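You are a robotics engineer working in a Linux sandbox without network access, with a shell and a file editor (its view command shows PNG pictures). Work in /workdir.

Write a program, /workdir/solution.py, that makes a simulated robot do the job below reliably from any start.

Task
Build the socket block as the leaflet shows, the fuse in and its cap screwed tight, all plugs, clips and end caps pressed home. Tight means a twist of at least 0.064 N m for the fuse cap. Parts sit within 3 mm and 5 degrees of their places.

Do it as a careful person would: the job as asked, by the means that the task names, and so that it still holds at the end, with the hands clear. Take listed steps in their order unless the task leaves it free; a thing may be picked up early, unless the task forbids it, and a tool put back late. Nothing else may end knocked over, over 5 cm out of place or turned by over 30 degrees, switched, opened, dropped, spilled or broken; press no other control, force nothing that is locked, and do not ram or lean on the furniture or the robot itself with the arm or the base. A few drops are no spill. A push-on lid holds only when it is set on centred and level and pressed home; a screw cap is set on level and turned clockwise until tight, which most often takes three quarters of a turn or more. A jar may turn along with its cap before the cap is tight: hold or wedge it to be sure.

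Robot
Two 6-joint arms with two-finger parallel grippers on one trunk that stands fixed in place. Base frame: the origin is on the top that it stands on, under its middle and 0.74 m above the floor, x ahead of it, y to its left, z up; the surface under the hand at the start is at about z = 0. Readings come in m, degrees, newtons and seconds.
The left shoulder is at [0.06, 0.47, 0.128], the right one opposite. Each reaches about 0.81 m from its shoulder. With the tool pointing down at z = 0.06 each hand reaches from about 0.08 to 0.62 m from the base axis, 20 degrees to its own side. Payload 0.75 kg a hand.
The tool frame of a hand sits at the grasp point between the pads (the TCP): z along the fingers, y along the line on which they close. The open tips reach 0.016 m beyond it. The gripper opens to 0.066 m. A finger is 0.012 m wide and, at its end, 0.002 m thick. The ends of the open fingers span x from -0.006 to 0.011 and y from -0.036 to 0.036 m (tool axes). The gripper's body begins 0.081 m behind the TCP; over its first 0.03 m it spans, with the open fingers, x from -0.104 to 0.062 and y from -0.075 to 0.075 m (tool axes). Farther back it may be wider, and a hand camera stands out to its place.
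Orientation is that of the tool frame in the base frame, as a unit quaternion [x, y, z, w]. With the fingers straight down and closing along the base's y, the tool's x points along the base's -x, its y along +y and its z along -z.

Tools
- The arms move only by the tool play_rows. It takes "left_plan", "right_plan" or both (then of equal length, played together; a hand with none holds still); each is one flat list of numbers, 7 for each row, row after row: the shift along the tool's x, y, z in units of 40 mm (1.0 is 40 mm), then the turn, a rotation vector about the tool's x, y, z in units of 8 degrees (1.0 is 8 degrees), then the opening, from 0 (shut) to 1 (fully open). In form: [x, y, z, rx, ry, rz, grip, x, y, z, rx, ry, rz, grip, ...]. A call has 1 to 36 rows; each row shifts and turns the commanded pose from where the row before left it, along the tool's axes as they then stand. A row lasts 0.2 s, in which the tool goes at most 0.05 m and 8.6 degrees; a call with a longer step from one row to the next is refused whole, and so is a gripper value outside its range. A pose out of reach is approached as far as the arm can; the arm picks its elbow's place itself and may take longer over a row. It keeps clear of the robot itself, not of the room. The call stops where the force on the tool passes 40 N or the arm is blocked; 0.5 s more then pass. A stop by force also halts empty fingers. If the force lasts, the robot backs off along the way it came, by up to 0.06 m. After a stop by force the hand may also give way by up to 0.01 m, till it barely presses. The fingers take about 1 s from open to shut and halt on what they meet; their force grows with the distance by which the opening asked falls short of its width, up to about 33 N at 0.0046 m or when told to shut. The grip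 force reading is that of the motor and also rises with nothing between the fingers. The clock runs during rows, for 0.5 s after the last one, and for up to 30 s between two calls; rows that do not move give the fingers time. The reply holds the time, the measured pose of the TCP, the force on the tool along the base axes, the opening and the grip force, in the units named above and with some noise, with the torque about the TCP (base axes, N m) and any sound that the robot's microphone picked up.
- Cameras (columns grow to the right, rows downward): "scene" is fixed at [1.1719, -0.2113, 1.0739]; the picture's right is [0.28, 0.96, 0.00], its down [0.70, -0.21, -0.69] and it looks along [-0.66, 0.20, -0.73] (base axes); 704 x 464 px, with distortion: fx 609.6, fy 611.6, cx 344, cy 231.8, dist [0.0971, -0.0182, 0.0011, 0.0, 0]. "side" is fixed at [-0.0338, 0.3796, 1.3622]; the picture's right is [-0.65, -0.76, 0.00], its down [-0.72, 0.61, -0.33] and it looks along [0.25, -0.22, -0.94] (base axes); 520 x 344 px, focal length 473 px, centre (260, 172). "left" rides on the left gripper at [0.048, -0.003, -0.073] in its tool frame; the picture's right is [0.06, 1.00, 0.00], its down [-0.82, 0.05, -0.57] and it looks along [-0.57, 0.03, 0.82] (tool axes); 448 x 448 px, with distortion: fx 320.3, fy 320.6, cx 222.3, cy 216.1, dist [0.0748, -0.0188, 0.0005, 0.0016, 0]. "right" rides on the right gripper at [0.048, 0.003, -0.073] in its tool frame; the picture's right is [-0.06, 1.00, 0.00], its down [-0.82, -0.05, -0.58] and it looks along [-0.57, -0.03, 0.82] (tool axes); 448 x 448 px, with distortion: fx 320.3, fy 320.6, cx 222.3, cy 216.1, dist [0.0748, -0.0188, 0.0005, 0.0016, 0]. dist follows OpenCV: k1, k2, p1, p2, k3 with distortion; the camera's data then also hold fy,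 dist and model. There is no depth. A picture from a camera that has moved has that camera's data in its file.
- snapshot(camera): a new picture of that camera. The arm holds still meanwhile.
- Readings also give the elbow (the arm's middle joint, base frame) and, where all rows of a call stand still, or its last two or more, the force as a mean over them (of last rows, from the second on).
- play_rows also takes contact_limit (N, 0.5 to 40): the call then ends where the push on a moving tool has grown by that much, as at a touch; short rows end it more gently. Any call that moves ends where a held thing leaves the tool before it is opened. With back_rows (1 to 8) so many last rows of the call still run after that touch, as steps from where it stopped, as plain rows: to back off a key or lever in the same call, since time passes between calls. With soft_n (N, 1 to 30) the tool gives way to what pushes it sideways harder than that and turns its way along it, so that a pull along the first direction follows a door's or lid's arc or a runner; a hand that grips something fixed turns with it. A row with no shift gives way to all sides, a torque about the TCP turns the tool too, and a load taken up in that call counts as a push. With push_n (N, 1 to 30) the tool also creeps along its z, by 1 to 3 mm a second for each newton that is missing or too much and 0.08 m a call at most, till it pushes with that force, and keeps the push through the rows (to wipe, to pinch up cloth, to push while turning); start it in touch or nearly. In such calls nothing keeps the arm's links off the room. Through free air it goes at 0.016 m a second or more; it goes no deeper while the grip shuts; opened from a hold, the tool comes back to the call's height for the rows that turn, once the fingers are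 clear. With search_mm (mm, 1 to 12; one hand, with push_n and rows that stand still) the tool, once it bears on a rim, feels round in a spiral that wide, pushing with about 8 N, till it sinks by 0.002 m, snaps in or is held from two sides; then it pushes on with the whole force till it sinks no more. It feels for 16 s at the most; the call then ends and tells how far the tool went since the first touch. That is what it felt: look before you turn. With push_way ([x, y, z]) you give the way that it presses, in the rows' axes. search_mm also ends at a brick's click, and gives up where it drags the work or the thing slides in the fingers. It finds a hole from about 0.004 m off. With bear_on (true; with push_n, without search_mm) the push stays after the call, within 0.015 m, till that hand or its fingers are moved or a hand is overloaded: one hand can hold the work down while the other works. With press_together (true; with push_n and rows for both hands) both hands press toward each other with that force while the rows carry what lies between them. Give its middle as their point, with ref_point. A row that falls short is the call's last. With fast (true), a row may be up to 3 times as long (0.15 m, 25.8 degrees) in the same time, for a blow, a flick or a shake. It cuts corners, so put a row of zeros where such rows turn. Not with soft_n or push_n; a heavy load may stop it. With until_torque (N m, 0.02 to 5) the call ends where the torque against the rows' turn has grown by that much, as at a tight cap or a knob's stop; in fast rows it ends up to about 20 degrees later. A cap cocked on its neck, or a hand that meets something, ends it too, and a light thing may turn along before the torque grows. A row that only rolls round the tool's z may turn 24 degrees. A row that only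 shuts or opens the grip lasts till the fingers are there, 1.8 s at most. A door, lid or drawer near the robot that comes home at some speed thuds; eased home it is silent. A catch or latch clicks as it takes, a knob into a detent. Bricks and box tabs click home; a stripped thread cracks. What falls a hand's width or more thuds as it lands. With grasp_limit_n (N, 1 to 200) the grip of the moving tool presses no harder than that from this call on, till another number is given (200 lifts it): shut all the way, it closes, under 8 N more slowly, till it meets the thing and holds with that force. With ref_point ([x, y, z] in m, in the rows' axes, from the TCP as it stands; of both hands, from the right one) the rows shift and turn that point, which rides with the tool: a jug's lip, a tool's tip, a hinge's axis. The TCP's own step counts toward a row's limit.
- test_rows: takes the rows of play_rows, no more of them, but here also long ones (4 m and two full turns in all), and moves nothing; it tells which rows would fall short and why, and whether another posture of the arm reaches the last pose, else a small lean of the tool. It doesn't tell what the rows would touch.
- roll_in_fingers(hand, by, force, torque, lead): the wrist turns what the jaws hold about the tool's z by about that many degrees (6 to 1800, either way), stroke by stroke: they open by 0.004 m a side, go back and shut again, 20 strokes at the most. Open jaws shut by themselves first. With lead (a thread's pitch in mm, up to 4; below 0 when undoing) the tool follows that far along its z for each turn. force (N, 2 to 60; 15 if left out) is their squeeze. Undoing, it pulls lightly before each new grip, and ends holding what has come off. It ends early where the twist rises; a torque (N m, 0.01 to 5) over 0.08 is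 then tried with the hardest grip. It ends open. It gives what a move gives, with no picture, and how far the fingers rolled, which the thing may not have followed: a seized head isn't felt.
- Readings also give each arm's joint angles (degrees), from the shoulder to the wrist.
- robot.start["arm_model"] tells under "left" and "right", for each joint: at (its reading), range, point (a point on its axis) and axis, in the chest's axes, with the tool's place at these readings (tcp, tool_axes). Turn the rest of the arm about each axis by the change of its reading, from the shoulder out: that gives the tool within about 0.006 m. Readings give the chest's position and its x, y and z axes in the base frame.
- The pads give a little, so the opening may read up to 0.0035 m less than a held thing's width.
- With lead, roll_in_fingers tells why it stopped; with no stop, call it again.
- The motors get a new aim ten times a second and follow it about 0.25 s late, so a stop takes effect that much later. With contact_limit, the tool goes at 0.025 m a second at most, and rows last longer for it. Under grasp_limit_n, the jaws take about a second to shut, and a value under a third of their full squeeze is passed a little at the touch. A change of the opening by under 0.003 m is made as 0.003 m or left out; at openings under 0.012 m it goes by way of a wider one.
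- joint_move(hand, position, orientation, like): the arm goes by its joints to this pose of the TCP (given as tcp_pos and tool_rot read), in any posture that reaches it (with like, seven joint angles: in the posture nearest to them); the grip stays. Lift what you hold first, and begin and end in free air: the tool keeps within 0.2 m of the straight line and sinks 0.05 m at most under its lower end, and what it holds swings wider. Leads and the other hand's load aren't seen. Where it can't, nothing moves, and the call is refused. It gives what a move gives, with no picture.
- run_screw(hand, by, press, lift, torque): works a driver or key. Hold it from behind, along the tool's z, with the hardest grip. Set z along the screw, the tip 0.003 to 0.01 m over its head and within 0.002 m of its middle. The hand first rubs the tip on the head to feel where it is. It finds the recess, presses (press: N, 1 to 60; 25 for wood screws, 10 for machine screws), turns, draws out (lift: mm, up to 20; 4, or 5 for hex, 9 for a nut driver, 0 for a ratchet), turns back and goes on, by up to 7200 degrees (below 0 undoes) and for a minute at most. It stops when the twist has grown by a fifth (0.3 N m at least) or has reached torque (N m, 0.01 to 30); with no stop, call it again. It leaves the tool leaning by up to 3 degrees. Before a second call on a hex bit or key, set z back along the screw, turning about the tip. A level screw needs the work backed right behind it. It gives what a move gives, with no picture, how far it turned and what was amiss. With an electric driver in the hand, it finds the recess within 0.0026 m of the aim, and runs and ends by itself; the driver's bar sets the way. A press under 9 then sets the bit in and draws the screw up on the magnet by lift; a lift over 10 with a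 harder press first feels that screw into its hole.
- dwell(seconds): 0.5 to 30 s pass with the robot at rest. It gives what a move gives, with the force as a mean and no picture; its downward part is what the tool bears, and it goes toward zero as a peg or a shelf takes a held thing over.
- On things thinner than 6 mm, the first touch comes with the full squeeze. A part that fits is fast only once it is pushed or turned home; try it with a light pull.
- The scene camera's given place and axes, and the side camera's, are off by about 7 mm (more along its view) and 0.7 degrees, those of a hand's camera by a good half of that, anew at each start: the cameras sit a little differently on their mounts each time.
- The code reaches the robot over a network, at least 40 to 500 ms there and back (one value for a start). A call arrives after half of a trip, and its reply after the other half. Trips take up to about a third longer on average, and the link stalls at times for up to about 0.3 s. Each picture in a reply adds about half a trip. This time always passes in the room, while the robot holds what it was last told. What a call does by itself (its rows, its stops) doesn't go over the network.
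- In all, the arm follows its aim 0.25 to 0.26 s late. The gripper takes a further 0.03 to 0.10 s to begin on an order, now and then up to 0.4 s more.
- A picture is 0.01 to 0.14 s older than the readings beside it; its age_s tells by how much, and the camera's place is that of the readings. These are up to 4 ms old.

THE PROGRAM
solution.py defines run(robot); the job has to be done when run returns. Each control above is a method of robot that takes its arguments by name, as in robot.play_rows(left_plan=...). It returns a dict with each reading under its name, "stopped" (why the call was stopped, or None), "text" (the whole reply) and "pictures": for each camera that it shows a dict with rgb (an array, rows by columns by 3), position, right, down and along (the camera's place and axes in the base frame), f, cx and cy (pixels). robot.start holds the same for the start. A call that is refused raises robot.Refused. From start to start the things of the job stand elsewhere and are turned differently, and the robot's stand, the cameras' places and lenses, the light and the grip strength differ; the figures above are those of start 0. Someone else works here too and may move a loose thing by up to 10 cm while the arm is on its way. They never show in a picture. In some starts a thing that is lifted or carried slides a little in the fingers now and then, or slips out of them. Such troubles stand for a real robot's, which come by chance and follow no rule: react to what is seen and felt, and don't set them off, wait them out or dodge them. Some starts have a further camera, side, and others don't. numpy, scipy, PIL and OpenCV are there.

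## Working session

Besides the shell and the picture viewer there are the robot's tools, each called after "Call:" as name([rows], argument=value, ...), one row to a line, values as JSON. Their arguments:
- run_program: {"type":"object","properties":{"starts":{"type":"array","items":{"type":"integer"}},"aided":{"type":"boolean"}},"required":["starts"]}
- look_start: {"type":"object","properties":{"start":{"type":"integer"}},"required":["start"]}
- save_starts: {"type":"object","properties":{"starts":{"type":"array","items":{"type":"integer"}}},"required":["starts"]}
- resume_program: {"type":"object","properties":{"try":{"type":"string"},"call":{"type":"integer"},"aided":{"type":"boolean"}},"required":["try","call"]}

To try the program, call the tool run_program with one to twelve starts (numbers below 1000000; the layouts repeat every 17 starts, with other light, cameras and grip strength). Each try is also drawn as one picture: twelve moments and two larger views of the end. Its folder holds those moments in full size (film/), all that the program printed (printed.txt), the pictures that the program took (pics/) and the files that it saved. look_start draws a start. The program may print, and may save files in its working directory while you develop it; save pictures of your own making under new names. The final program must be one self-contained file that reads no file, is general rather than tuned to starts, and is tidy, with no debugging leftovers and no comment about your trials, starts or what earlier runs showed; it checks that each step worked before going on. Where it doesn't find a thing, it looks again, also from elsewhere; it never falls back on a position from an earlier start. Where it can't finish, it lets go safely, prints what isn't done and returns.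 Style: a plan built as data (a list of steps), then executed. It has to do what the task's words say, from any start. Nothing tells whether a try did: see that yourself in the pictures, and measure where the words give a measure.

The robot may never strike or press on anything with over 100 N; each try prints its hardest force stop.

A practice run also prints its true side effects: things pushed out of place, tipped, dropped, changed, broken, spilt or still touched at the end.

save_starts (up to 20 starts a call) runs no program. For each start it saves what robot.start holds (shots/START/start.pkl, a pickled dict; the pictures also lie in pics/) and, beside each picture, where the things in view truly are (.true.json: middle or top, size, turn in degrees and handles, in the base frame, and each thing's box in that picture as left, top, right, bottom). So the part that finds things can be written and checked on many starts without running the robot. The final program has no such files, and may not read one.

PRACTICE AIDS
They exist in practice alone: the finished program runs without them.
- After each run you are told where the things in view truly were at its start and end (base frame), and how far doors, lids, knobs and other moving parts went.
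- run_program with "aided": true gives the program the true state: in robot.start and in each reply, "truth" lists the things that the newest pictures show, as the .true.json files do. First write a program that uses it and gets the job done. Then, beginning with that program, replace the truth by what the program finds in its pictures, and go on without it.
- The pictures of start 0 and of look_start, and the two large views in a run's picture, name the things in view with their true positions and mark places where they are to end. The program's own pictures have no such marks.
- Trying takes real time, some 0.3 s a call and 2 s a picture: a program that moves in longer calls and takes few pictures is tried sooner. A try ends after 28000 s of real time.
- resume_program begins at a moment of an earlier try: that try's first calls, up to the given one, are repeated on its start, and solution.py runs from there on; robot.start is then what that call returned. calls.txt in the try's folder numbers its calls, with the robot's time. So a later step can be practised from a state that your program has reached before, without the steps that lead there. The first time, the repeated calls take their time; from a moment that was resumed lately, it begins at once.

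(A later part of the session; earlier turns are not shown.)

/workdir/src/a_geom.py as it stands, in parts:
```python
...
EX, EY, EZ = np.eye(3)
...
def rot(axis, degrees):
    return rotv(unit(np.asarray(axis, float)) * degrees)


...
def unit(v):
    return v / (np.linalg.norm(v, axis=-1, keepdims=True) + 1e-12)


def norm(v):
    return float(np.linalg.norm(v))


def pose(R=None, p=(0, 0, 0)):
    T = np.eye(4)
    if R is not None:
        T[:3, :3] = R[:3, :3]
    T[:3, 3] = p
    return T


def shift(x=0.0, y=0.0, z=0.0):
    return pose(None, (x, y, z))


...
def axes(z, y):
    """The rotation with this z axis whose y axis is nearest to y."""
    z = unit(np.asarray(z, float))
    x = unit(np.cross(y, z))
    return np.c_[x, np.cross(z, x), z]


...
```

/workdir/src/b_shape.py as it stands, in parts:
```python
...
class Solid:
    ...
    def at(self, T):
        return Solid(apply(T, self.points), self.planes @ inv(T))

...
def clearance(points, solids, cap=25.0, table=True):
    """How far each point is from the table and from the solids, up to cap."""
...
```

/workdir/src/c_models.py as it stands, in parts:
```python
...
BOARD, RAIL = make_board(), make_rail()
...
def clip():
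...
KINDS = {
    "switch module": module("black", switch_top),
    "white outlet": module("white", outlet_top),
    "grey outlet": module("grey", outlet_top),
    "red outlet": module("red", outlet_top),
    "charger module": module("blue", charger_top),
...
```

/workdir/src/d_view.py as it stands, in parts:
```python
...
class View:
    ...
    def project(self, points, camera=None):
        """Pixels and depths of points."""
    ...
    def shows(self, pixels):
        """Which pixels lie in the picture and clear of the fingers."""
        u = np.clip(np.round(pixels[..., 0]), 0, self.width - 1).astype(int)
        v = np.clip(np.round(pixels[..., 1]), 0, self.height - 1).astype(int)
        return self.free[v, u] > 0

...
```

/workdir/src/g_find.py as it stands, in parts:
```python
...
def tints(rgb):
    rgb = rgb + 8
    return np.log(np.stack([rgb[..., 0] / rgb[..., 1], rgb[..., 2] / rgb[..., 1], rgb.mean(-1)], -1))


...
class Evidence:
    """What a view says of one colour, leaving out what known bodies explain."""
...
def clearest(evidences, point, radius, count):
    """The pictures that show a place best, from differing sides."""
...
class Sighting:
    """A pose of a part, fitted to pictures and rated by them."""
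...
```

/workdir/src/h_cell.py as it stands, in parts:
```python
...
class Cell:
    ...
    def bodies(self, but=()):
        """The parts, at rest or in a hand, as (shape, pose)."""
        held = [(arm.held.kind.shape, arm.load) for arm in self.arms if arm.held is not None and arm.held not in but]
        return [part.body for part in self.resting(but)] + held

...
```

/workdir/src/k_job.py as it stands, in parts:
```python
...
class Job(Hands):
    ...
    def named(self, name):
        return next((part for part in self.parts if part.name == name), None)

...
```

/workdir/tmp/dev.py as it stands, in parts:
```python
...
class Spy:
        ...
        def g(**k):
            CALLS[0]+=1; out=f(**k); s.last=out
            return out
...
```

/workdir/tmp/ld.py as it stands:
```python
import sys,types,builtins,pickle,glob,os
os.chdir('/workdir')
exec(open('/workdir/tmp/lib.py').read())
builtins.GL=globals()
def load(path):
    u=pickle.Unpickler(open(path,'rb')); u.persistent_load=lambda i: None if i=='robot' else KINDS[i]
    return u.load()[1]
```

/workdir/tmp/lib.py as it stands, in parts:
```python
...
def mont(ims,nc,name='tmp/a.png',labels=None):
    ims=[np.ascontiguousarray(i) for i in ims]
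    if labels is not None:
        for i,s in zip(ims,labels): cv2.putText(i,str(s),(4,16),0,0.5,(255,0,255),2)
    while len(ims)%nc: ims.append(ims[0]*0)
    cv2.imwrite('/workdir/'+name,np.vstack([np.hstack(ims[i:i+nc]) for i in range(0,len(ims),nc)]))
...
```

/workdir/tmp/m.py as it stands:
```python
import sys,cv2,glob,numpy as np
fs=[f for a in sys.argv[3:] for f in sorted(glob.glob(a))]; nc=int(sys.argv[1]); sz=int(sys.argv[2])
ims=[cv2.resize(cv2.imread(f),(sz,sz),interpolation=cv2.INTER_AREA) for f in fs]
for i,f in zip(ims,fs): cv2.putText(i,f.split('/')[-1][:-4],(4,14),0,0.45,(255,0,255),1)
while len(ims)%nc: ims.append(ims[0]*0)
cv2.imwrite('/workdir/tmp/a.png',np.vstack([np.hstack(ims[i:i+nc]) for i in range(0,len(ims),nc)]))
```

```bash
cd /workdir; cut -c1-150 runs/026_start15/log.txt | grep -v "drop at"; python3 tmp/m.py 4 420 'runs/026_start15/v01[3-6]*'
```

```text
[0] base [-294.74  -34.57    0.  ]
[51] found red outlet [155.15  40.14  29.98]
[51] found charger module [ 138.97 -133.93   29.95]
[51] found data module [149.96 135.02  29.97]
[51] found outlet tester [-60.1  355.05  54.32]
[51] found switch module [154.78 -39.94  29.95]
[51] found white outlet [146.82 231.04  30.01]
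[51] found grey outlet [  78.02 -216.15   29.97]
[51] found plug timer None
[51] found end cap [-103.66  290.77   19.03]
[51] found end cap [ 17.05 208.84  19.04]
[51] found phone charger [ 42.34 314.12  24.82]
[51] found teal stick [  74.16 -331.95   17.52]
[51] found pink stick [ -20.04 -300.04   43.34]
[51] found purple stick [ -74.92 -300.15   46.55]
[51] found white stick [  89.95 -300.11   49.59]
[51] found clip [ 118.99 -362.07   19.  ]
[51] found clip [ -39.73 -398.82   19.  ]
[51] found fuse cap [ 194.42 -292.95   19.43]
[51] found fuse [  60. -375.   28.]
[55] confirm fuse [-0.   -0.19 -0.64 -0.85  0.24 -0.03] <fill 0.40 edges 0.78/23 q 1.96 lead 99>
[55] direct 1.4157453 plan [('pick', 'right'), ('pass', 'right'), ('fit', 'left')]
[57] before grasp fuse [ 0.03 -0.16  0.01  0.08  0.   -0.  ] <fill 0.40 edges 0.82/14 q 2.04 lead 0> <cam 0.95/190 ok 1.0>
[60] at grasp fuse [-0.52 -0.21 -0.76 -0.07  0.08  0.05] sweep 7.0 width 19.8
[61] closed 5.0 of 6.0 [-0.42 -0.12  0.24  0.16  0.08  0.5 ]
[63] inspect 1 fuse [-0.35 -0.14 -0.1   0.03 -0.11 -0.  ] share 0.69 of 9 lead 99 width 5.0 <cam 0.94/184 ok 0.7>
[130] fitted <fill 0.40 edges 0.73/41 q 1.86 lead 0> [ 23.3  -80.33  21.83] [-0.    1.    0.02] truth [ 18.15 -84.25  21.  ]
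[130] direct 34.176743 plan [('pick', 'left'), ('fit', 'left')]
[132] before grasp fuse [ 1.04 -0.01  0.   -0.   -0.    0.16] <fill 0.40 edges 0.94/15 q 2.28 lead 0> <cam 0.78/403 ok 1.0>
[135] at grasp fuse [ 0.1  -0.26 -0.26 -0.03 -0.18  0.05] sweep 2.5 width 12.4
[136] closed 7.1 of 6.0 [-1.    0.44  0.05 -0.19 -0.01  0.21]
[138] recapture <cam 0.37/338 UNTRUSTED 0.6> [-1.38  2.09 -0.12 -0.01 -0.   -0.32]
[138] inspect 1 fuse [ -3.56   0.01  -2.06  -0.02 -26.89   0.13] share 0.53 of 26 lead 99 width 7.1 <cam 0.35/325 UNTRUSTED 1.1>
[155] recapture <cam 0.37/565 UNTRUSTED 0.3> [-0.31 -0.47  0.05 -0.01 -0.02  0.04]
[157] fitted <fill 0.40 edges 0.42/113 q 1.23 lead 0> [81.61 97.73 14.83] [-0.56  0.83 -0.01] truth [86.54 97.6  13.  ]
[157] direct 2.763943 plan [('pick', 'left'), ('fit', 'left')]
[159] recapture <cam 0.30/239 UNTRUSTED 0.2> [-0.06 -0.1   0.05 -0.   -0.    0.05]
[159] before grasp fuse [-0.15  0.08 -0.01 -0.01 -0.01 -0.08] <fill 0.40 edges 0.48/36 q 1.35 lead 0> <cam 0.30/238 UNTRUSTED 0.3>
[165] at grasp fuse [ 0.63 -0.59 -0.   -0.15 -0.14  0.16] sweep 5.5 width 16.7
[166] closed 0.0 of 6.0 [-0.26  0.43 -1.43  0.11  0.11  0.42]
[168] TROUBLE Trouble('the left hand did not get the fuse')
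[169] end; robot time 344.1 cpu 78
```

View /workdir/runs/026_start15/film.png

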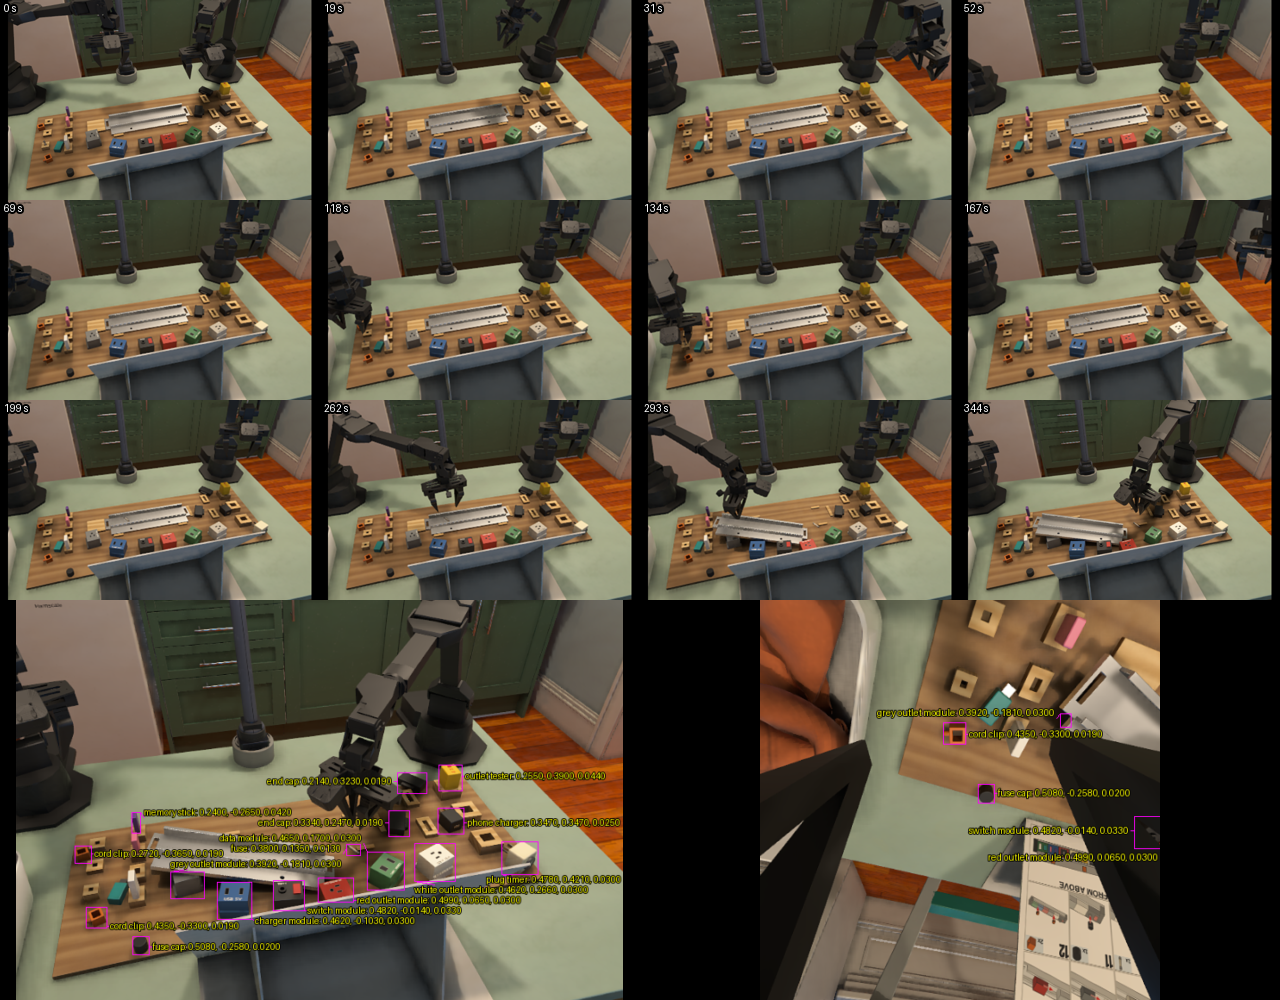

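```bash
cd /workdir; cat > tmp/fu.py <<'EOF'
exec(open('/workdir/tmp/ld.py').read())
log=shots=note=lambda *a,**k:None
def sample(f):
    d=load(f)
    for k in ('wide','close','sur'):
        for v in d[k]: v.image=v.image.astype(np.float32)
    return d
FS=[f for f in sorted(glob.glob('runs/026_start*/f?.pkl')) if '15/f1' not in f]
EOF
cat > tmp/q2.py <<'EOF'
exec(open('/workdir/tmp/fu.py').read())
ims=[];lab=[]
for f in FS:
    d=sample(f)
    vs=(d['wide']+[None]*3)[:3]+(d['close']+[None]*4)[:4]
    for v in vs:
        if v is None: ims.append(np.zeros((150,150,3),np.uint8)); lab.append(''); continue
        c,dep=v.project(d['c']); r=35*v.f[0]/dep
        im=cv2.getRectSubPix(np.clip(v.image,0,255).astype(np.uint8)[:,:,::-1].copy(),(int(2*r),int(2*r)),tuple(map(float,c)))
        ims.append(cv2.resize(im,(150,150),interpolation=cv2.INTER_CUBIC)); lab.append(f[14:-4] if v is vs[0] else '')
ims=[i for i in ims]
n=len(ims); 
while len(ims)%14: ims.append(ims[0]*0); lab.append('')
mont(ims,14,labels=lab)
EOF
export OMP_NUM_THREADS=1; python3 tmp/q2.py
```

```text
(no output)
```

View /workdir/tmp/a.png

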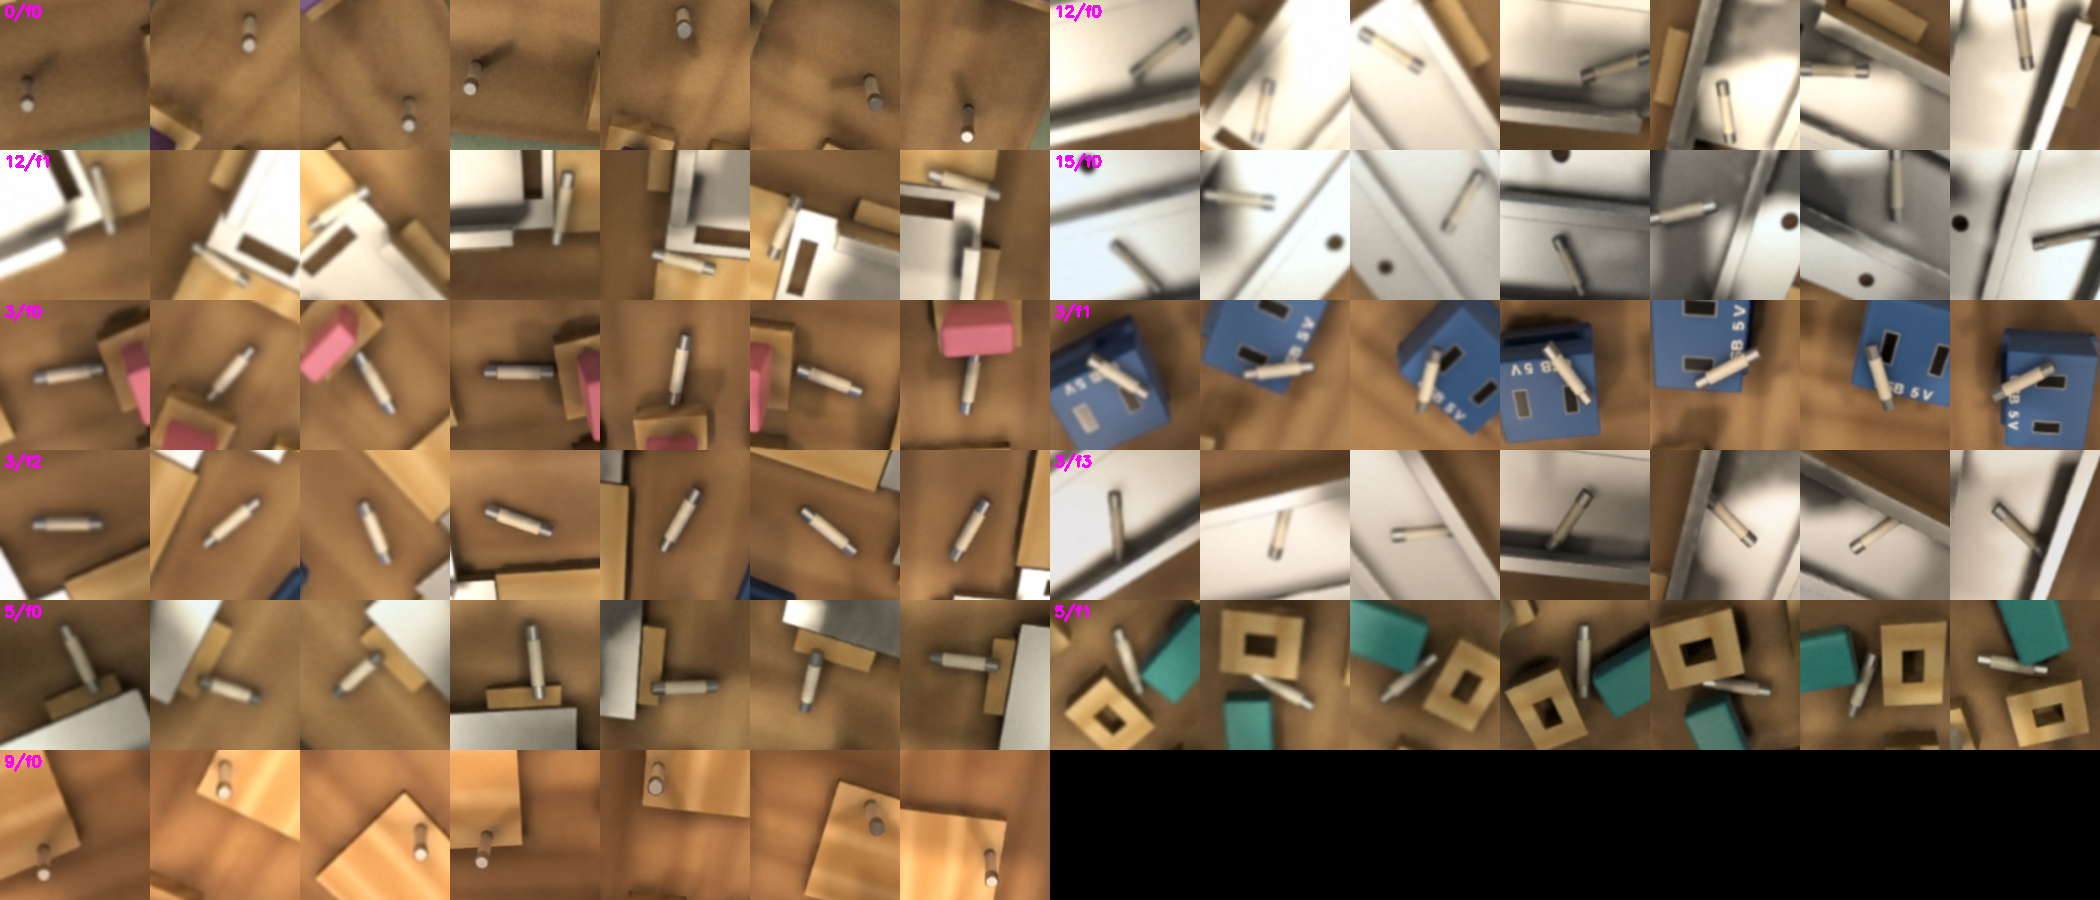

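```bash
cd /workdir; cat >> tmp/fu.py <<'EOF'
STATIONS=np.array([-20.5,-13,-6,0,6,13,20.5])
def profile(view,centres,axis):
    side=unit(np.cross(axis,centres-view.pose[:3,3]))
    points=centres[:,None,None]+STATIONS[:,None,None]*axis+np.array([0,-5.5,5.5])[:,None]*side[:,None,None]
    pixels=view.project(points)[0]
    return view.sample(pixels),view.shows(pixels).all((1,2))
EOF
cat > tmp/q3.py <<'EOF'
exec(open('/workdir/tmp/fu.py').read())
for f in FS:
    d=sample(f)
    if not any(k in f for k in ('start3','start5')): continue
    T=d['T']; print(f,d['job'].white)
    for v in d['wide'][:2]+d['close'][:2]:
        rgb,ok=profile(v,T[None,:3,3],T[:3,2]); w=d['job'].white[v.arm]
        t=tints(rgb[0,:,0]*np.float32((150,118,84)/w))
        c=np.linalg.norm(rgb[0,:,:1]-rgb[0,:,1:],axis=-1).min(-1)/(rgb[0].mean((1,2))+60)
        print('  body',t[2:5].mean(0),'caps',t[1],t[5],'ridge',c)
EOF
export OMP_NUM_THREADS=1; python3 tmp/q3.py
```

```text
runs/026_start3/f0.pkl {'left': array([139.97, 102.23,  65.16], dtype=float32), 'right': array([137.5 ,  98.47,  63.44], dtype=float32)}
  body [ 0.02 -0.06  5.33] caps [-0.02  0.05  4.99] [-0.04  0.06  5.27] ridge [0.05 0.6  0.66 0.88 0.93 0.64 0.02]
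  body [ 0.02 -0.08  5.52] caps [ 0.04 -0.04  5.07] [-0.01 -0.01  5.37] ridge [0.13 0.68 0.92 1.   0.99 0.59 0.09]
  body [ 0.02 -0.06  5.27] caps [ 0.   -0.01  4.89] [-0.02  0.01  5.19] ridge [0.08 0.59 0.67 0.87 0.84 0.61 0.1 ]
  body [ 0.02 -0.08  5.51] caps [ 0.04 -0.02  5.11] [-0.02  0.    5.43] ridge [0.15 0.81 0.97 1.12 1.1  0.86 0.09]
runs/026_start3/f1.pkl {'left': array([139.97, 102.23,  65.16], dtype=float32), 'right': array([137.78, 100.57,  65.43], dtype=float32)}
  body [ 0.02 -0.06  5.49] caps [-0.02  0.01  5.45] [-0.01 -0.    5.26] ridge [0.02 1.14 1.1  0.83 0.58 0.79 0.2 ]
  body [ 0.02 -0.07  5.5 ] caps [-0.01  0.01  5.41] [-0.01  0.01  5.49] ridge [0.26 0.92 1.29 1.18 0.7  1.02 0.02]
  body [ 0.03 -0.08  5.46] caps [-0.01 -0.01  5.52] [ 0.01 -0.01  5.28] ridge [0.04 1.42 1.37 1.01 0.79 1.19 0.03]
  body [ 0.03 -0.08  5.55] caps [-0.01  0.    5.55] [-0.01 -0.    5.49] ridge [0.16 1.1  1.25 1.13 0.86 1.41 0.17]
runs/026_start3/f2.pkl {'left': array([139.97, 102.23,  65.16], dtype=float32), 'right': array([147.04, 105.42,  67.95], dtype=float32)}
  body [ 0.02 -0.07  5.24] caps [-0.03  0.04  5.01] [-0.04  0.07  5.06] ridge [0.05 0.72 1.04 0.98 0.91 0.61 0.04]
  body [ 0.01 -0.07  5.53] caps [-0.02  0.    5.36] [-0.02  0.01  5.39] ridge [0.01 0.78 1.04 1.01 1.01 0.72 0.03]
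  body [ 0.03 -0.08  5.39] caps [-0.02  0.01  5.24] [-0.01  0.    5.1 ] ridge [0.05 0.74 1.01 0.94 0.95 0.48 0.02]
  body [ 0.02 -0.08  5.39] caps [-0.02 -0.    5.32] [-0.02 -0.    5.3 ] ridge [0.01 0.92 1.16 1.12 1.13 0.97 0.05]
runs/026_start3/f3.pkl {'left': array([139.97, 102.23,  65.16], dtype=float32), 'right': array([134.5 ,  95.69,  59.71], dtype=float32)}
  body [ 0.03 -0.06  5.2 ] caps [-0.01  0.02  5.24] [-0.    0.    4.76] ridge [0.03 0.46 0.52 0.42 0.36 0.32 0.46]
  body [-0.   -0.03  5.59] caps [-0.02  0.04  5.38] [-0.08  0.1   5.77] ridge [0.01 0.42 0.12 0.19 0.31 0.1  0.1 ]
  body [ 0.03 -0.08  5.07] caps [-0.01  0.02  5.2 ] [-0.01  0.02  4.83] ridge [0.07 0.04 0.07 0.08 0.28 0.9  0.03]
  body [ 0.02 -0.06  5.44] caps [-0.03  0.04  5.47] [-0.01 -0.01  4.7 ] ridge [0.04 0.2  0.09 0.16 0.08 0.22 0.19]
runs/026_start5/f0.pkl {'left': array([143.97, 110.98,  73.27], dtype=float32), 'right': array([125.  ,  94.13,  59.45], dtype=float32)}
  body [ 0.03 -0.05  5.08] caps [ 0.17 -0.32  4.47] [ 0.04 -0.07  5.21] ridge [0.04 0.03 0.51 1.16 0.91 1.07 0.78]
  body [ 0.06 -0.08  5.23] caps [ 0.2  -0.33  4.91] [ 0.04 -0.06  5.54] ridge [0.01 0.02 0.1  0.62 0.84 0.84 0.25]
  body [ 0.02 -0.04  5.47] caps [ 0.19 -0.34  4.89] [ 0.03 -0.07  5.4 ] ridge [0.01 0.09 0.76 1.24 1.02 1.03 0.86]
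  body [ 0.05 -0.09  5.08] caps [ 0.21 -0.36  4.86] [ 0.03 -0.07  5.29] ridge [0.02 0.07 0.15 0.5  0.43 0.53 0.27]
runs/026_start5/f1.pkl {'left': array([143.97, 110.98,  73.27], dtype=float32), 'right': array([124.11,  93.27,  58.59], dtype=float32)}
  body [ 0.03 -0.05  5.41] caps [ 0.03 -0.04  5.56] [ 0.12 -0.14  4.84] ridge [0.33 1.01 1.3  1.15 0.45 0.16 0.25]
  body [ 0.04 -0.06  5.39] caps [ 0.01 -0.03  5.56] [ 0.14 -0.29  5.25] ridge [0.54 1.   0.18 0.25 0.3  0.27 0.04]
  body [ 0.04 -0.06  5.02] caps [ 0.03 -0.04  5.29] [ 0.16 -0.18  4.3 ] ridge [0.66 1.07 1.29 1.06 0.74 0.26 0.11]
  body [ 0.06 -0.12  4.93] caps [ 0.03 -0.04  5.15] [ 0.15 -0.3   5.13] ridge [0.45 0.77 0.39 0.5  0.17 0.08 0.05]
```

```bash
cd /workdir; cat > tmp/fu2.py <<'EOF'
FUSE_SAMPLES = np.array([-20.5, -13, -6, 0, 6, 13, 20.5])


def fuse_likeness(views, centres, axis):
    """From 0 to 1: how much the pictures show a short pale rod with greyer ends at each of the centres."""
    total, count = np.zeros(len(centres)), np.full(len(centres), 0.5)
    for view in views:
        rays = unit(centres - view.pose[:3, 3])
        seen = np.flatnonzero(view.shows(view.project(centres)[0]) & (np.abs(rays @ axis) < 0.93))
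        if len(seen):
            flanks = np.array([0, -5.5, 5.5])[:, None] * unit(np.cross(axis, rays[seen]))[:, None, None]
            rgb = view.sample(view.project(centres[seen, None, None] + FUSE_SAMPLES[:, None, None] * axis + flanks)[0])
            ridge = np.minimum(np.linalg.norm(rgb[:, :, :1] - rgb[:, :, 1:], axis=-1).min(-1) / (rgb.mean((2, 3)) + 60) / 0.4, 1)
            tint = tints(rgb[:, :, 0] * view.balance)[..., :2]
            body = tint[:, 2:5].mean(1)
            pale = np.exp(-0.5 * ((body - (0.03, -0.08)) ** 2).sum(1) / 0.08 ** 2)
            caps = np.clip((tint[:, [1, 5], 1].min(1) - body[:, 1]) / 0.06, 0, 1)
            total[seen] += pale * (ridge[:, 1:6].mean(1) - 0.7 * ridge[:, [0, 6]].mean(1)) * (0.7 + 0.3 * caps)
            count[seen] += 1
    return total / count


def search_fuse(kind, views, known, debug=False):
    """The best sighting of the fuse, lying or standing on whatever is there, or None."""
    blockers = [*known, (BOARD, np.eye(4)), (RAIL, np.eye(4))]
    solids, places = [solid.at(T) for shape, T in blockers for solid in shape.solids], []
    for z in np.arange(3, 70, 2.5):
        level = np.stack(np.meshgrid(np.arange(-280, 330, 2.0), np.arange(-540, 552, 2.0), [z]), -1).reshape(-1, 3)
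        level = level[np.abs(clearance(level, solids, 7) - 3.5) < 1.8]
        places.append(level)
    places=np.concatenate(places)
    guesses = []
    for rise, ways in ((0, [rot(EZ, a) @ EX for a in range(0, 180, 15)]), (13, [EZ])):
        centres = places + rise * EZ
        pale = np.zeros(len(centres))
        for view in views:
            pixels = view.project(centres)[0]
            tint = tints(view.sample(pixels) * view.balance)
            pale += view.shows(pixels) * ((np.linalg.norm(tint[:, :2] - (0.03, -0.08), axis=1) < 0.16) - 0.5)
        centres = centres[pale > 0.6]
        for axis in ways:
            merits = fuse_likeness(views, centres, axis)
            guesses += [(merits[k], pose(axes(axis, (1, 1, 1)), centres[k])) for k in np.argsort(-merits)[:6]]
        if debug: print(len(centres),end=' ')
    out=[]
    for m, T in sorted(guesses, key=lambda g: -g[0]):
        if any(norm(T[:3,3]-o[1].T[:3,3])<10 for o in out): continue
        evidences = clearest([Evidence(view, kind.colour) for view in views], T[:3, 3], 16, 5)
        if not evidences: continue
        s = Sighting(kind, T, evidences, blockers, (4, 3, 2))
        out.append((m,s,fuse_likeness(views,s.T[None,:3,3],s.T[:3,2])[0]))
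        if len(out)==4: break
    return out
EOF
cat > tmp/q3.py <<'EOF'
exec(open('/workdir/tmp/fu.py').read()); exec(open('/workdir/tmp/fu2.py').read())
for f in FS:
    d=sample(f); job=d['job']; print(f,d['c'])
    for k in sys.argv[1:]:
        if not d[k]: continue
        for v in d[k]: v.balance=np.float32((150,118,84)/job.white[v.arm])
        t=time.time(); out=search_fuse(KINDS['fuse'],d[k],job.bodies([job.named('fuse')]),True)
        print(' ',k,f'{time.time()-t:.0f}s',' | '.join(f'd{norm(s.T[:3,3]-d["c"]):.0f} u{abs(s.T[2,2]):.1f} m{m:.2f}>{m2:.2f} e{s.edges:.2f}' for m,s,m2 in out))
EOF
export OMP_NUM_THREADS=1; timeout 550 python3 tmp/q3.py wide close
```

```text
runs/026_start0/f0.pkl [ -67.75 -253.46   26.  ]
10850 9626   wide 3s d111 u0.0 m0.32>0.33 e0.54 | d148 u0.0 m0.29>0.10 e0.28 | d133 u0.0 m0.27>0.15 e0.41 | d132 u1.0 m0.27>0.15 e0.43
5557 5277   close 1s d114 u0.0 m0.33>0.32 e0.61 | d97 u0.0 m0.30>0.16 e0.46 | d100 u0.0 m0.28>0.21 e0.50 | d117 u0.0 m0.27>0.11 e0.58
runs/026_start12/f0.pkl [ -10.58 -118.57   21.  ]
12512 11144   wide 2s d47 u0.0 m0.35>0.32 e0.45 | d38 u0.1 m0.32>0.23 e0.43 | d39 u0.0 m0.29>0.28 e0.43 | d32 u0.1 m0.29>0.22 e0.29
9423 8479   close 2s d20 u0.0 m0.38>0.27 e0.57 | d99 u0.0 m0.34>0.36 e0.25 | d69 u0.1 m0.34>0.17 e0.35 | d106 u0.1 m0.32>0.22 e0.25
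runs/026_start12/f1.pkl [ -25.74 -155.5    21.  ]
11927 10059   wide 2s d31 u0.0 m0.39>0.39 e0.47 | d23 u0.0 m0.38>0.38 e0.36 | d25 u0.0 m0.37>0.26 e0.30 | d12 u0.0 m0.37>0.31 e0.37
7919 6999   close 2s d18 u0.1 m0.51>0.57 e0.65 | d28 u0.1 m0.34>0.29 e0.42 | d15 u0.1 m0.33>0.24 e0.40 | d16 u0.0 m0.32>0.22 e0.37
runs/026_start15/f0.pkl [ 18.15 -84.25  21.  ]
13099 11295   wide 2s d20 u0.1 m0.47>0.47 e0.85 | d75 u0.1 m0.35>0.16 e0.48 | d74 u0.0 m0.33>0.28 e0.48 | d84 u0.1 m0.31>0.18 e0.52
9825 8257   close 2s d19 u0.0 m0.45>0.38 e0.51 | d28 u0.0 m0.34>0.24 e0.34 | d70 u0.0 m0.32>0.20 e0.28 | d83 u0.2 m0.31>0.19 e0.66
runs/026_start3/f0.pkl [ -16.57 -271.85   13.  ]
8986 7881   wide 1s d3 u0.1 m0.65>0.61 e0.71 | d115 u0.0 m0.32>0.13 e0.31 | d204 u0.1 m0.26>0.25 e0.55 | d124 u0.0 m0.24>0.16 e0.38
1595 1653   close 1s d3 u0.0 m0.65>0.74 e0.70 | d102 u0.1 m0.36>0.33 e0.33 | d113 u0.1 m0.32>0.14 e0.45 | d114 u0.0 m0.31>0.23 e0.37
runs/026_start3/f1.pkl [ 124.43 -229.85   53.  ]
10579 9249   wide 1s d3 u0.0 m0.62>0.65 e0.72 | d163 u0.0 m0.49>0.24 e0.42 | d149 u0.0 m0.42>0.06 e0.33 | d11 u0.0 m0.40>0.48 e0.47
5589 5270   close 1s d3 u0.1 m0.67>0.73 e0.65 | d11 u0.1 m0.44>0.41 e0.32 | d145 u0.0 m0.36>0.35 e0.26 | d132 u0.0 m0.34>0.30 e0.49
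runs/026_start3/f2.pkl [  53.43 -185.85   13.  ]
7232 6281   wide 1s d4 u0.1 m0.58>0.59 e0.70 | d106 u0.0 m0.36>0.23 e0.34 | d78 u0.0 m0.33>0.11 e0.45 | d56 u0.0 m0.33>0.34 e0.46
3308 2593   close 1s d4 u0.1 m0.63>0.65 e0.62 | d54 u0.1 m0.48>0.40 e0.38 | d93 u0.1 m0.39>0.21 e0.37 | d75 u0.1 m0.36>0.27 e0.37
runs/026_start3/f3.pkl [-10.57 -70.85  21.  ]
16952 16367   wide 2s d4 u0.0 m0.41>0.24 e0.85 | d350 u1.0 m0.36>0.23 e0.59 | d95 u0.1 m0.31>0.30 e0.45 | d16 u1.0 m0.31>0.17 e0.46
11645 10488   close 2s d5 u0.1 m0.44>0.30 e0.63 | d92 u0.1 m0.39>0.19 e0.44 | d92 u0.0 m0.33>0.30 e0.25 | d104 u0.0 m0.33>0.32 e0.26
runs/026_start5/f0.pkl [  77.11 -126.18   17.  ]
11972 10344   wide 2s d7 u0.1 m0.48>0.58 e0.75 | d217 u0.0 m0.48>0.25 e0.63 | d86 u0.0 m0.35>0.29 e0.52 | d200 u0.0 m0.33>0.27 e0.66
9871 7652   close 2s d7 u0.1 m0.52>0.62 e0.76 | d87 u0.0 m0.45>0.30 e0.42 | d57 u0.0 m0.35>0.14 e0.37 | d60 u0.0 m0.33>0.13 e0.36
runs/026_start5/f1.pkl [  42.24 -316.39   13.  ]
10794 10530   wide 2s d8 u0.1 m0.45>0.47 e0.70 | d15 u1.0 m0.33>0.29 e0.54 | d160 u0.0 m0.32>0.21 e0.42 | d152 u0.0 m0.30>0.27 e0.55
1523 1181   close 1s d7 u0.1 m0.49>0.41 e0.60 | d51 u0.0 m0.29>0.15 e0.36 | d7 u0.0 m0.28>0.17 e0.42 | d72 u1.0 m0.24>0.26 e0.39
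runs/026_start9/f0.pkl [ -15.55 -236.94   34.  ]
9117 8226   wide 1s d181 u0.0 m0.29>0.07 e0.53 | d143 u0.0 m0.26>-0.00 e0.65 | d176 u0.0 m0.23>0.08 e0.24 | d181 u0.0 m0.23>0.24 e0.38
3562 3506   close 1s d85 u0.1 m0.40>0.23 e0.43 | d82 u0.0 m0.31>0.25 e0.43 | d70 u0.0 m0.30>0.30 e0.43 | d91 u0.0 m0.29>0.29 e0.34
```

```bash
cd /workdir; cat > tmp/q4.py <<'EOF'
exec(open('/workdir/tmp/fu.py').read()); exec(open('/workdir/tmp/fu2.py').read())
for f in ('runs/026_start0/f0.pkl','runs/026_start9/f0.pkl'):
    d=sample(f); job=d['job']; kind=KINDS['fuse']
    ev=[Evidence(v,'metal') for v in d['close']]
    best=max((Sighting(kind,shift(*d['c']+(dx,dy,0)),ev,[],(8,5,3,2)) for dx in range(-24,25,4) for dy in range(-24,25,4)),key=lambda s:s.merit)
    T=best.T; print(f,T[:3,3],T[:3,2],best.edges)
    for v in d['wide']+d['close']:
        rgb,ok=profile(v,T[None,:3,3],T[:3,2]); w=d['job'].white[v.arm]
        t=tints(rgb[0,:,0]*np.float32((150,118,84)/w))
        c=np.linalg.norm(rgb[0,:,:1]-rgb[0,:,1:],axis=-1).min(-1)/(rgb[0].mean((1,2))+60)
        print('  cos',round(unit(T[:3,3]-v.pose[:3,3])@T[:3,2],2),'body',t[2:5].mean(0),'caps',t[1],t[5],'ridge',c)
EOF
export OMP_NUM_THREADS=1; timeout 550 python3 tmp/q4.py
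```

```text
runs/026_start0/f0.pkl [ -70.85 -230.05   25.97] [ 0.   -0.01  1.  ] 0.8351485241323039
  cos -0.93 body [ 0.13 -0.16  4.44] caps [ 0.14 -0.13  4.36] [-0.    0.02  5.24] ridge [0.36 0.17 0.12 0.16 0.34 0.73 0.63]
  cos -0.93 body [ 0.12 -0.21  4.77] caps [ 0.08 -0.16  4.85] [-0.    0.01  5.33] ridge [0.37 0.23 0.24 0.23 0.33 0.63 0.46]
  cos -0.94 body [ 0.14 -0.22  4.58] caps [ 0.12 -0.18  4.66] [-0.01  0.02  5.31] ridge [0.31 0.09 0.08 0.1  0.39 0.66 0.6 ]
  cos -0.94 body [ 0.15 -0.21  4.56] caps [ 0.15 -0.15  4.48] [-0.01  0.01  5.31] ridge [0.13 0.08 0.06 0.14 0.31 0.86 0.8 ]
  cos -0.97 body [ 0.1  -0.17  4.81] caps [ 0.1  -0.19  4.93] [ 0.   -0.01  5.03] ridge [0.47 0.51 0.56 0.11 0.7  0.62 0.52]
  cos -0.92 body [ 0.13 -0.24  4.59] caps [ 0.1  -0.17  4.7 ] [ 0.   -0.01  4.77] ridge [0.38 0.21 0.21 0.22 0.24 0.27 0.24]
  cos -0.91 body [ 0.18 -0.27  4.4 ] caps [ 0.17 -0.19  4.38] [-0.04  0.03  5.56] ridge [0.74 0.28 0.23 0.27 0.55 0.99 0.94]
runs/026_start9/f0.pkl [ -25.83 -217.08   34.73] [-0.01  0.    1.  ] 0.8307332621931213
  cos -0.92 body [ 0.16 -0.22  4.57] caps [ 0.14 -0.21  4.55] [-0.01  0.01  5.3 ] ridge [0.53 0.24 0.08 0.31 0.1  1.09 0.67]
  cos -0.93 body [ 0.11 -0.22  5.05] caps [ 0.09 -0.2   5.13] [-0.07 -0.    5.46] ridge [0.26 0.11 0.15 0.18 0.49 0.3  0.22]
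  cos -0.93 body [ 0.14 -0.25  4.79] caps [ 0.13 -0.21  4.87] [-0.09  0.02  5.49] ridge [0.54 0.37 0.36 0.37 0.67 0.4  0.3 ]
  cos -0.91 body [ 0.16 -0.24  4.65] caps [ 0.17 -0.22  4.61] [-0.01 -0.    5.24] ridge [0.53 0.27 0.09 0.16 0.21 1.05 0.24]
  cos -0.97 body [ 0.09 -0.17  4.81] caps [ 0.09 -0.17  4.9 ] [ 0.   -0.01  5.08] ridge [0.14 0.22 0.33 0.13 0.6  0.6  0.52]
  cos -0.94 body [ 0.11 -0.21  4.65] caps [ 0.12 -0.21  4.76] [ 0.01 -0.02  4.69] ridge [0.35 0.09 0.11 0.15 0.52 0.35 0.29]
  cos -0.9 body [ 0.14 -0.22  4.77] caps [ 0.13 -0.17  4.79] [-0.04  0.01  5.45] ridge [0.76 0.16 0.22 0.24 0.25 0.32 0.1 ]
```

```bash
cd /workdir; cat > tmp/fu2.py <<'EOF'
PALE = (0.02, -0.06)


def fuse_likeness(views, centres, axis):
    """From 0 to 1: how much the pictures show, at each of the centres, a short pale rod or the top of one that stands."""
    stands = abs(axis[2]) > 0.8
    if stands:
        inner = np.tile(16 * axis * np.sign(axis[2]), (4, 1))
        across = np.array([rot(EZ, a) @ EX for a in (0, 45, 90, 135)])
    else:
        inner, across = np.outer((-13, -6, 0, 6, 13, -20.5, 20.5), axis), unit(np.cross(axis, EZ))
    probes = np.stack([inner, inner - 5.7 * across, inner + 5.7 * across], 1)
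    total, count = np.zeros(len(centres)), np.full(len(centres), 0.5)
    for view in views:
        seen = np.flatnonzero(view.shows(view.project(centres)[0]))
        if len(seen):
            rgb = view.sample(view.project(centres[seen, None, None] + probes)[0])
            ridge = np.minimum(np.linalg.norm(rgb[:, :, :1] - rgb[:, :, 1:], axis=-1).min(-1) / (rgb.mean((2, 3)) + 60) / 0.4, 1)
            pale = np.exp(-0.5 * ((tints(view.balance * rgb[:, 1:4, 0].mean(1))[:, :2] - PALE) ** 2).sum(1) / 0.09 ** 2)
            total[seen] += pale * (0.7 * ridge.mean(1) ** 2 if stands else ridge[:, :5].mean(1) - 0.7 * ridge[:, 5:].mean(1))
            count[seen] += 1
    return total / count


def search_fuse(kind, views, known, debug=False):
    """The best sighting of the fuse, lying or standing on whatever is there, or None."""
    blockers = [*known, (BOARD, np.eye(4)), (RAIL, np.eye(4))]
    solids = [solid.at(T) for shape, T in blockers for solid in shape.solids]
    plane = np.stack(np.meshgrid(np.arange(-280, 330, 2.0), np.arange(-540, 552, 2.0), 0), -1).reshape(-1, 3)
    places = np.concatenate([level[np.abs(clearance(level, solids, 7) - 3.5) < 1.8] for z in np.arange(3, 70, 2.5) for level in [plane + z * EZ]])
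    guesses = []
    for rise, top, ways in ((0, 0, [rot(EZ, a) @ EX for a in range(0, 180, 15)]), (13, 29, [EZ])):
        votes = 0
        for view in views:
            pixels = view.project(places + top * EZ)[0]
            votes += view.shows(pixels) * ((np.linalg.norm(tints(view.balance * view.sample(pixels))[:, :2] - PALE, axis=1) < 0.16) - 0.5)
        centres = places[votes > 0.6] + rise * EZ
        for axis in ways:
            merits = fuse_likeness(views, centres, axis)
            guesses += [(merits[k], pose(axes(axis, (1, 1, 1)), centres[k])) for k in np.argsort(-merits)[:6 if top == 0 else 40]]
    out=[]
    for m, T in sorted(guesses, key=lambda g: -g[0]):
        if any(norm(T[:3,3]-o[1].T[:3,3])<5 for o in out): continue
        evidences = clearest([Evidence(view, kind.colour) for view in views], T[:3, 3], 16, 5)
        if not evidences: continue
        s = Sighting(kind, T, evidences, blockers, (4, 3, 2))
        out.append((m,s,fuse_likeness(views,s.T[None,:3,3],s.T[:3,2])[0]))
        if len(out)==12: break
    return sorted(out,key=lambda o:-o[2]-2*o[1].edges)[:4]
EOF
sed -i 's/m{m:.2f}>{m2:.2f} e{s.edges:.2f}/m{m2:.2f} e{s.edges:.2f}\/{s.node.expected:.0f} Q{m2+2*s.edges:.2f}/' tmp/q3.py
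export OMP_NUM_THREADS=1; timeout 550 python3 tmp/q3.py wide close sur
```

```text
runs/026_start0/f0.pkl [ -67.75 -253.46   26.  ]
  wide 3s d24 u1.0 m0.44 e0.75/27 Q1.94 | d112 u0.1 m0.45 e0.52/54 Q1.48 | d110 u0.0 m0.43 e0.51/40 Q1.45 | d108 u0.0 m0.42 e0.49/54 Q1.40
  close 1s d24 u1.0 m0.39 e0.73/71 Q1.84 | d114 u0.0 m0.36 e0.61/42 Q1.58 | d106 u0.0 m0.28 e0.54/41 Q1.36 | d101 u0.1 m0.31 e0.52/69 Q1.34
  sur 26s d234 u0.0 m0.60 e0.87/25 Q2.34 | d234 u0.0 m0.60 e0.83/29 Q2.27 | d425 u0.0 m0.47 e0.89/40 Q2.24 | d24 u1.0 m0.44 e0.84/53 Q2.12
runs/026_start12/f0.pkl [ -10.58 -118.57   21.  ]
  wide 2s d25 u0.0 m0.20 e0.80/54 Q1.80 | d47 u0.0 m0.45 e0.45/51 Q1.35 | d170 u1.0 m0.36 e0.45/23 Q1.27 | d47 u0.0 m0.30 e0.45/55 Q1.19
  close 2s d18 u0.0 m0.44 e0.52/84 Q1.48 | d26 u0.1 m0.25 e0.54/77 Q1.32 | d48 u0.1 m0.44 e0.34/117 Q1.12 | d69 u0.0 m0.49 e0.29/53 Q1.07
  sur 27s d433 u0.0 m0.55 e0.93/60 Q2.41 | d130 u0.1 m0.33 e0.71/88 Q1.75 | d284 u0.1 m0.46 e0.53/72 Q1.53 | d49 u0.0 m0.48 e0.52/58 Q1.51
runs/026_start12/f1.pkl [ -25.74 -155.5    21.  ]
  wide 2s d79 u0.0 m0.33 e0.93/22 Q2.18 | d76 u0.0 m0.36 e0.91/25 Q2.18 | d156 u0.1 m0.49 e0.83/31 Q2.14 | d83 u0.0 m0.35 e0.88/19 Q2.11
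  close 2s d19 u0.0 m0.56 e0.60/115 Q1.75 | d28 u0.1 m0.39 e0.42/112 Q1.24 | d22 u0.1 m0.47 e0.33/113 Q1.13 | d22 u0.0 m0.36 e0.35/111 Q1.07
runs/026_start15/f0.pkl [ 18.15 -84.25  21.  ]
  wide 2s d21 u0.1 m0.43 e0.83/50 Q2.10 | d134 u0.0 m0.27 e0.83/42 Q1.94 | d88 u0.0 m0.24 e0.78/28 Q1.80 | d84 u0.0 m0.48 e0.64/54 Q1.76
  close 2s d83 u0.0 m0.38 e0.63/34 Q1.64 | d20 u0.1 m0.46 e0.52/116 Q1.50 | d22 u0.1 m0.52 e0.44/74 Q1.41 | d24 u0.0 m0.44 e0.43/117 Q1.31
  sur 25s d20 u0.0 m0.50 e0.85/77 Q2.20 | d319 u0.0 m0.29 e0.93/33 Q2.15 | d333 u0.0 m0.32 e0.88/39 Q2.07 | d166 u0.0 m0.37 e0.56/43 Q1.50
runs/026_start3/f0.pkl [ -16.57 -271.85   13.  ]
  wide 1s d3 u0.1 m0.75 e0.71/50 Q2.17 | d125 u0.0 m0.24 e0.62/19 Q1.49 | d116 u0.0 m0.31 e0.47/40 Q1.24 | d178 u1.0 m0.14 e0.52/22 Q1.17
  close 1s d3 u0.0 m0.74 e0.70/109 Q2.14 | d123 u0.0 m0.25 e0.53/30 Q1.32 | d108 u0.0 m0.47 e0.41/51 Q1.30 | d113 u0.1 m0.38 e0.45/39 Q1.28
  sur 26s d4 u0.1 m0.67 e0.74/70 Q2.14 | d234 u0.1 m0.46 e0.83/46 Q2.11 | d109 u0.1 m0.57 e0.53/65 Q1.63 | d437 u0.1 m0.42 e0.55/66 Q1.52
runs/026_start3/f1.pkl [ 124.43 -229.85   53.  ]
  wide 2s d3 u0.1 m0.69 e0.74/54 Q2.17 | d7 u0.0 m0.72 e0.55/55 Q1.82 | d5 u0.1 m0.67 e0.57/38 Q1.81 | d190 u0.1 m0.19 e0.71/12 Q1.60
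  close 1s d5 u0.1 m0.60 e0.67/115 Q1.93 | d121 u0.1 m0.47 e0.63/37 Q1.73 | d4 u0.1 m0.63 e0.46/107 Q1.55 | d8 u0.1 m0.53 e0.43/113 Q1.39
runs/026_start3/f2.pkl [  53.43 -185.85   13.  ]
  wide 1s d3 u0.0 m0.76 e0.71/51 Q2.17 | d61 u0.0 m0.38 e0.65/52 Q1.69 | d86 u0.0 m0.33 e0.60/33 Q1.53 | d75 u0.0 m0.52 e0.50/49 Q1.52
  close 1s d4 u0.1 m0.77 e0.64/110 Q2.06 | d55 u0.0 m0.43 e0.56/120 Q1.55 | d54 u0.0 m0.41 e0.41/105 Q1.23 | d85 u0.0 m0.37 e0.41/51 Q1.19
runs/026_start3/f3.pkl [-10.57 -70.85  21.  ]
  wide 2s d4 u0.0 m0.31 e0.86/43 Q2.04 | d6 u0.0 m0.31 e0.74/49 Q1.79 | d285 u0.0 m0.37 e0.64/16 Q1.65 | d300 u0.0 m0.27 e0.69/15 Q1.64
  close 2s d2 u0.0 m0.32 e0.58/91 Q1.48 | d114 u0.0 m0.35 e0.42/20 Q1.20 | d9 u0.1 m0.32 e0.44/116 Q1.19 | d96 u0.0 m0.46 e0.34/58 Q1.14
runs/026_start5/f0.pkl [  77.11 -126.18   17.  ]
  wide 2s d7 u0.1 m0.74 e0.75/50 Q2.25 | d87 u0.0 m0.54 e0.66/53 Q1.86 | d200 u0.0 m0.45 e0.66/26 Q1.76 | d10 u0.0 m0.49 e0.62/48 Q1.73
  close 2s d7 u0.1 m0.73 e0.77/111 Q2.27 | d9 u0.1 m0.73 e0.69/109 Q2.10 | d96 u0.0 m0.30 e0.58/76 Q1.45 | d6 u0.1 m0.35 e0.45/109 Q1.25
  sur 25s d69 u0.0 m0.43 e0.88/26 Q2.19 | d9 u0.0 m0.37 e0.78/43 Q1.93 | d6 u0.0 m0.39 e0.76/69 Q1.92 | d301 u0.1 m0.46 e0.53/68 Q1.52
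runs/026_start5/f1.pkl [  42.24 -316.39   13.  ]
  wide 2s d8 u0.1 m0.68 e0.70/52 Q2.09 | d163 u0.0 m0.00 e0.97/15 Q1.95 | d160 u0.1 m0.00 e0.91/27 Q1.82 | d4 u0.0 m0.32 e0.74/39 Q1.81
  close 1s d7 u0.1 m0.61 e0.60/104 Q1.81 | d6 u0.1 m0.44 e0.48/112 Q1.40 | d11 u0.0 m0.41 e0.47/99 Q1.34 | d6 u0.0 m0.49 e0.37/107 Q1.22
runs/026_start9/f0.pkl [ -15.55 -236.94   34.  ]
  wide 1s d22 u1.0 m0.32 e0.82/31 Q1.96 | d181 u0.0 m0.45 e0.57/32 Q1.59 | d121 u0.0 m0.20 e0.68/18 Q1.57 | d177 u0.0 m0.34 e0.59/33 Q1.51
  close 1s d102 u0.0 m0.39 e0.51/42 Q1.40 | d87 u0.0 m0.39 e0.46/60 Q1.31 | d114 u0.0 m0.29 e0.48/30 Q1.25 | d92 u0.0 m0.43 e0.40/48 Q1.24
  sur 25s d709 u0.1 m0.50 e0.87/43 Q2.24 | d194 u0.0 m0.40 e0.91/17 Q2.22 | d193 u0.1 m0.40 e0.88/24 Q2.16 | d75 u0.1 m0.45 e0.58/69 Q1.60
```

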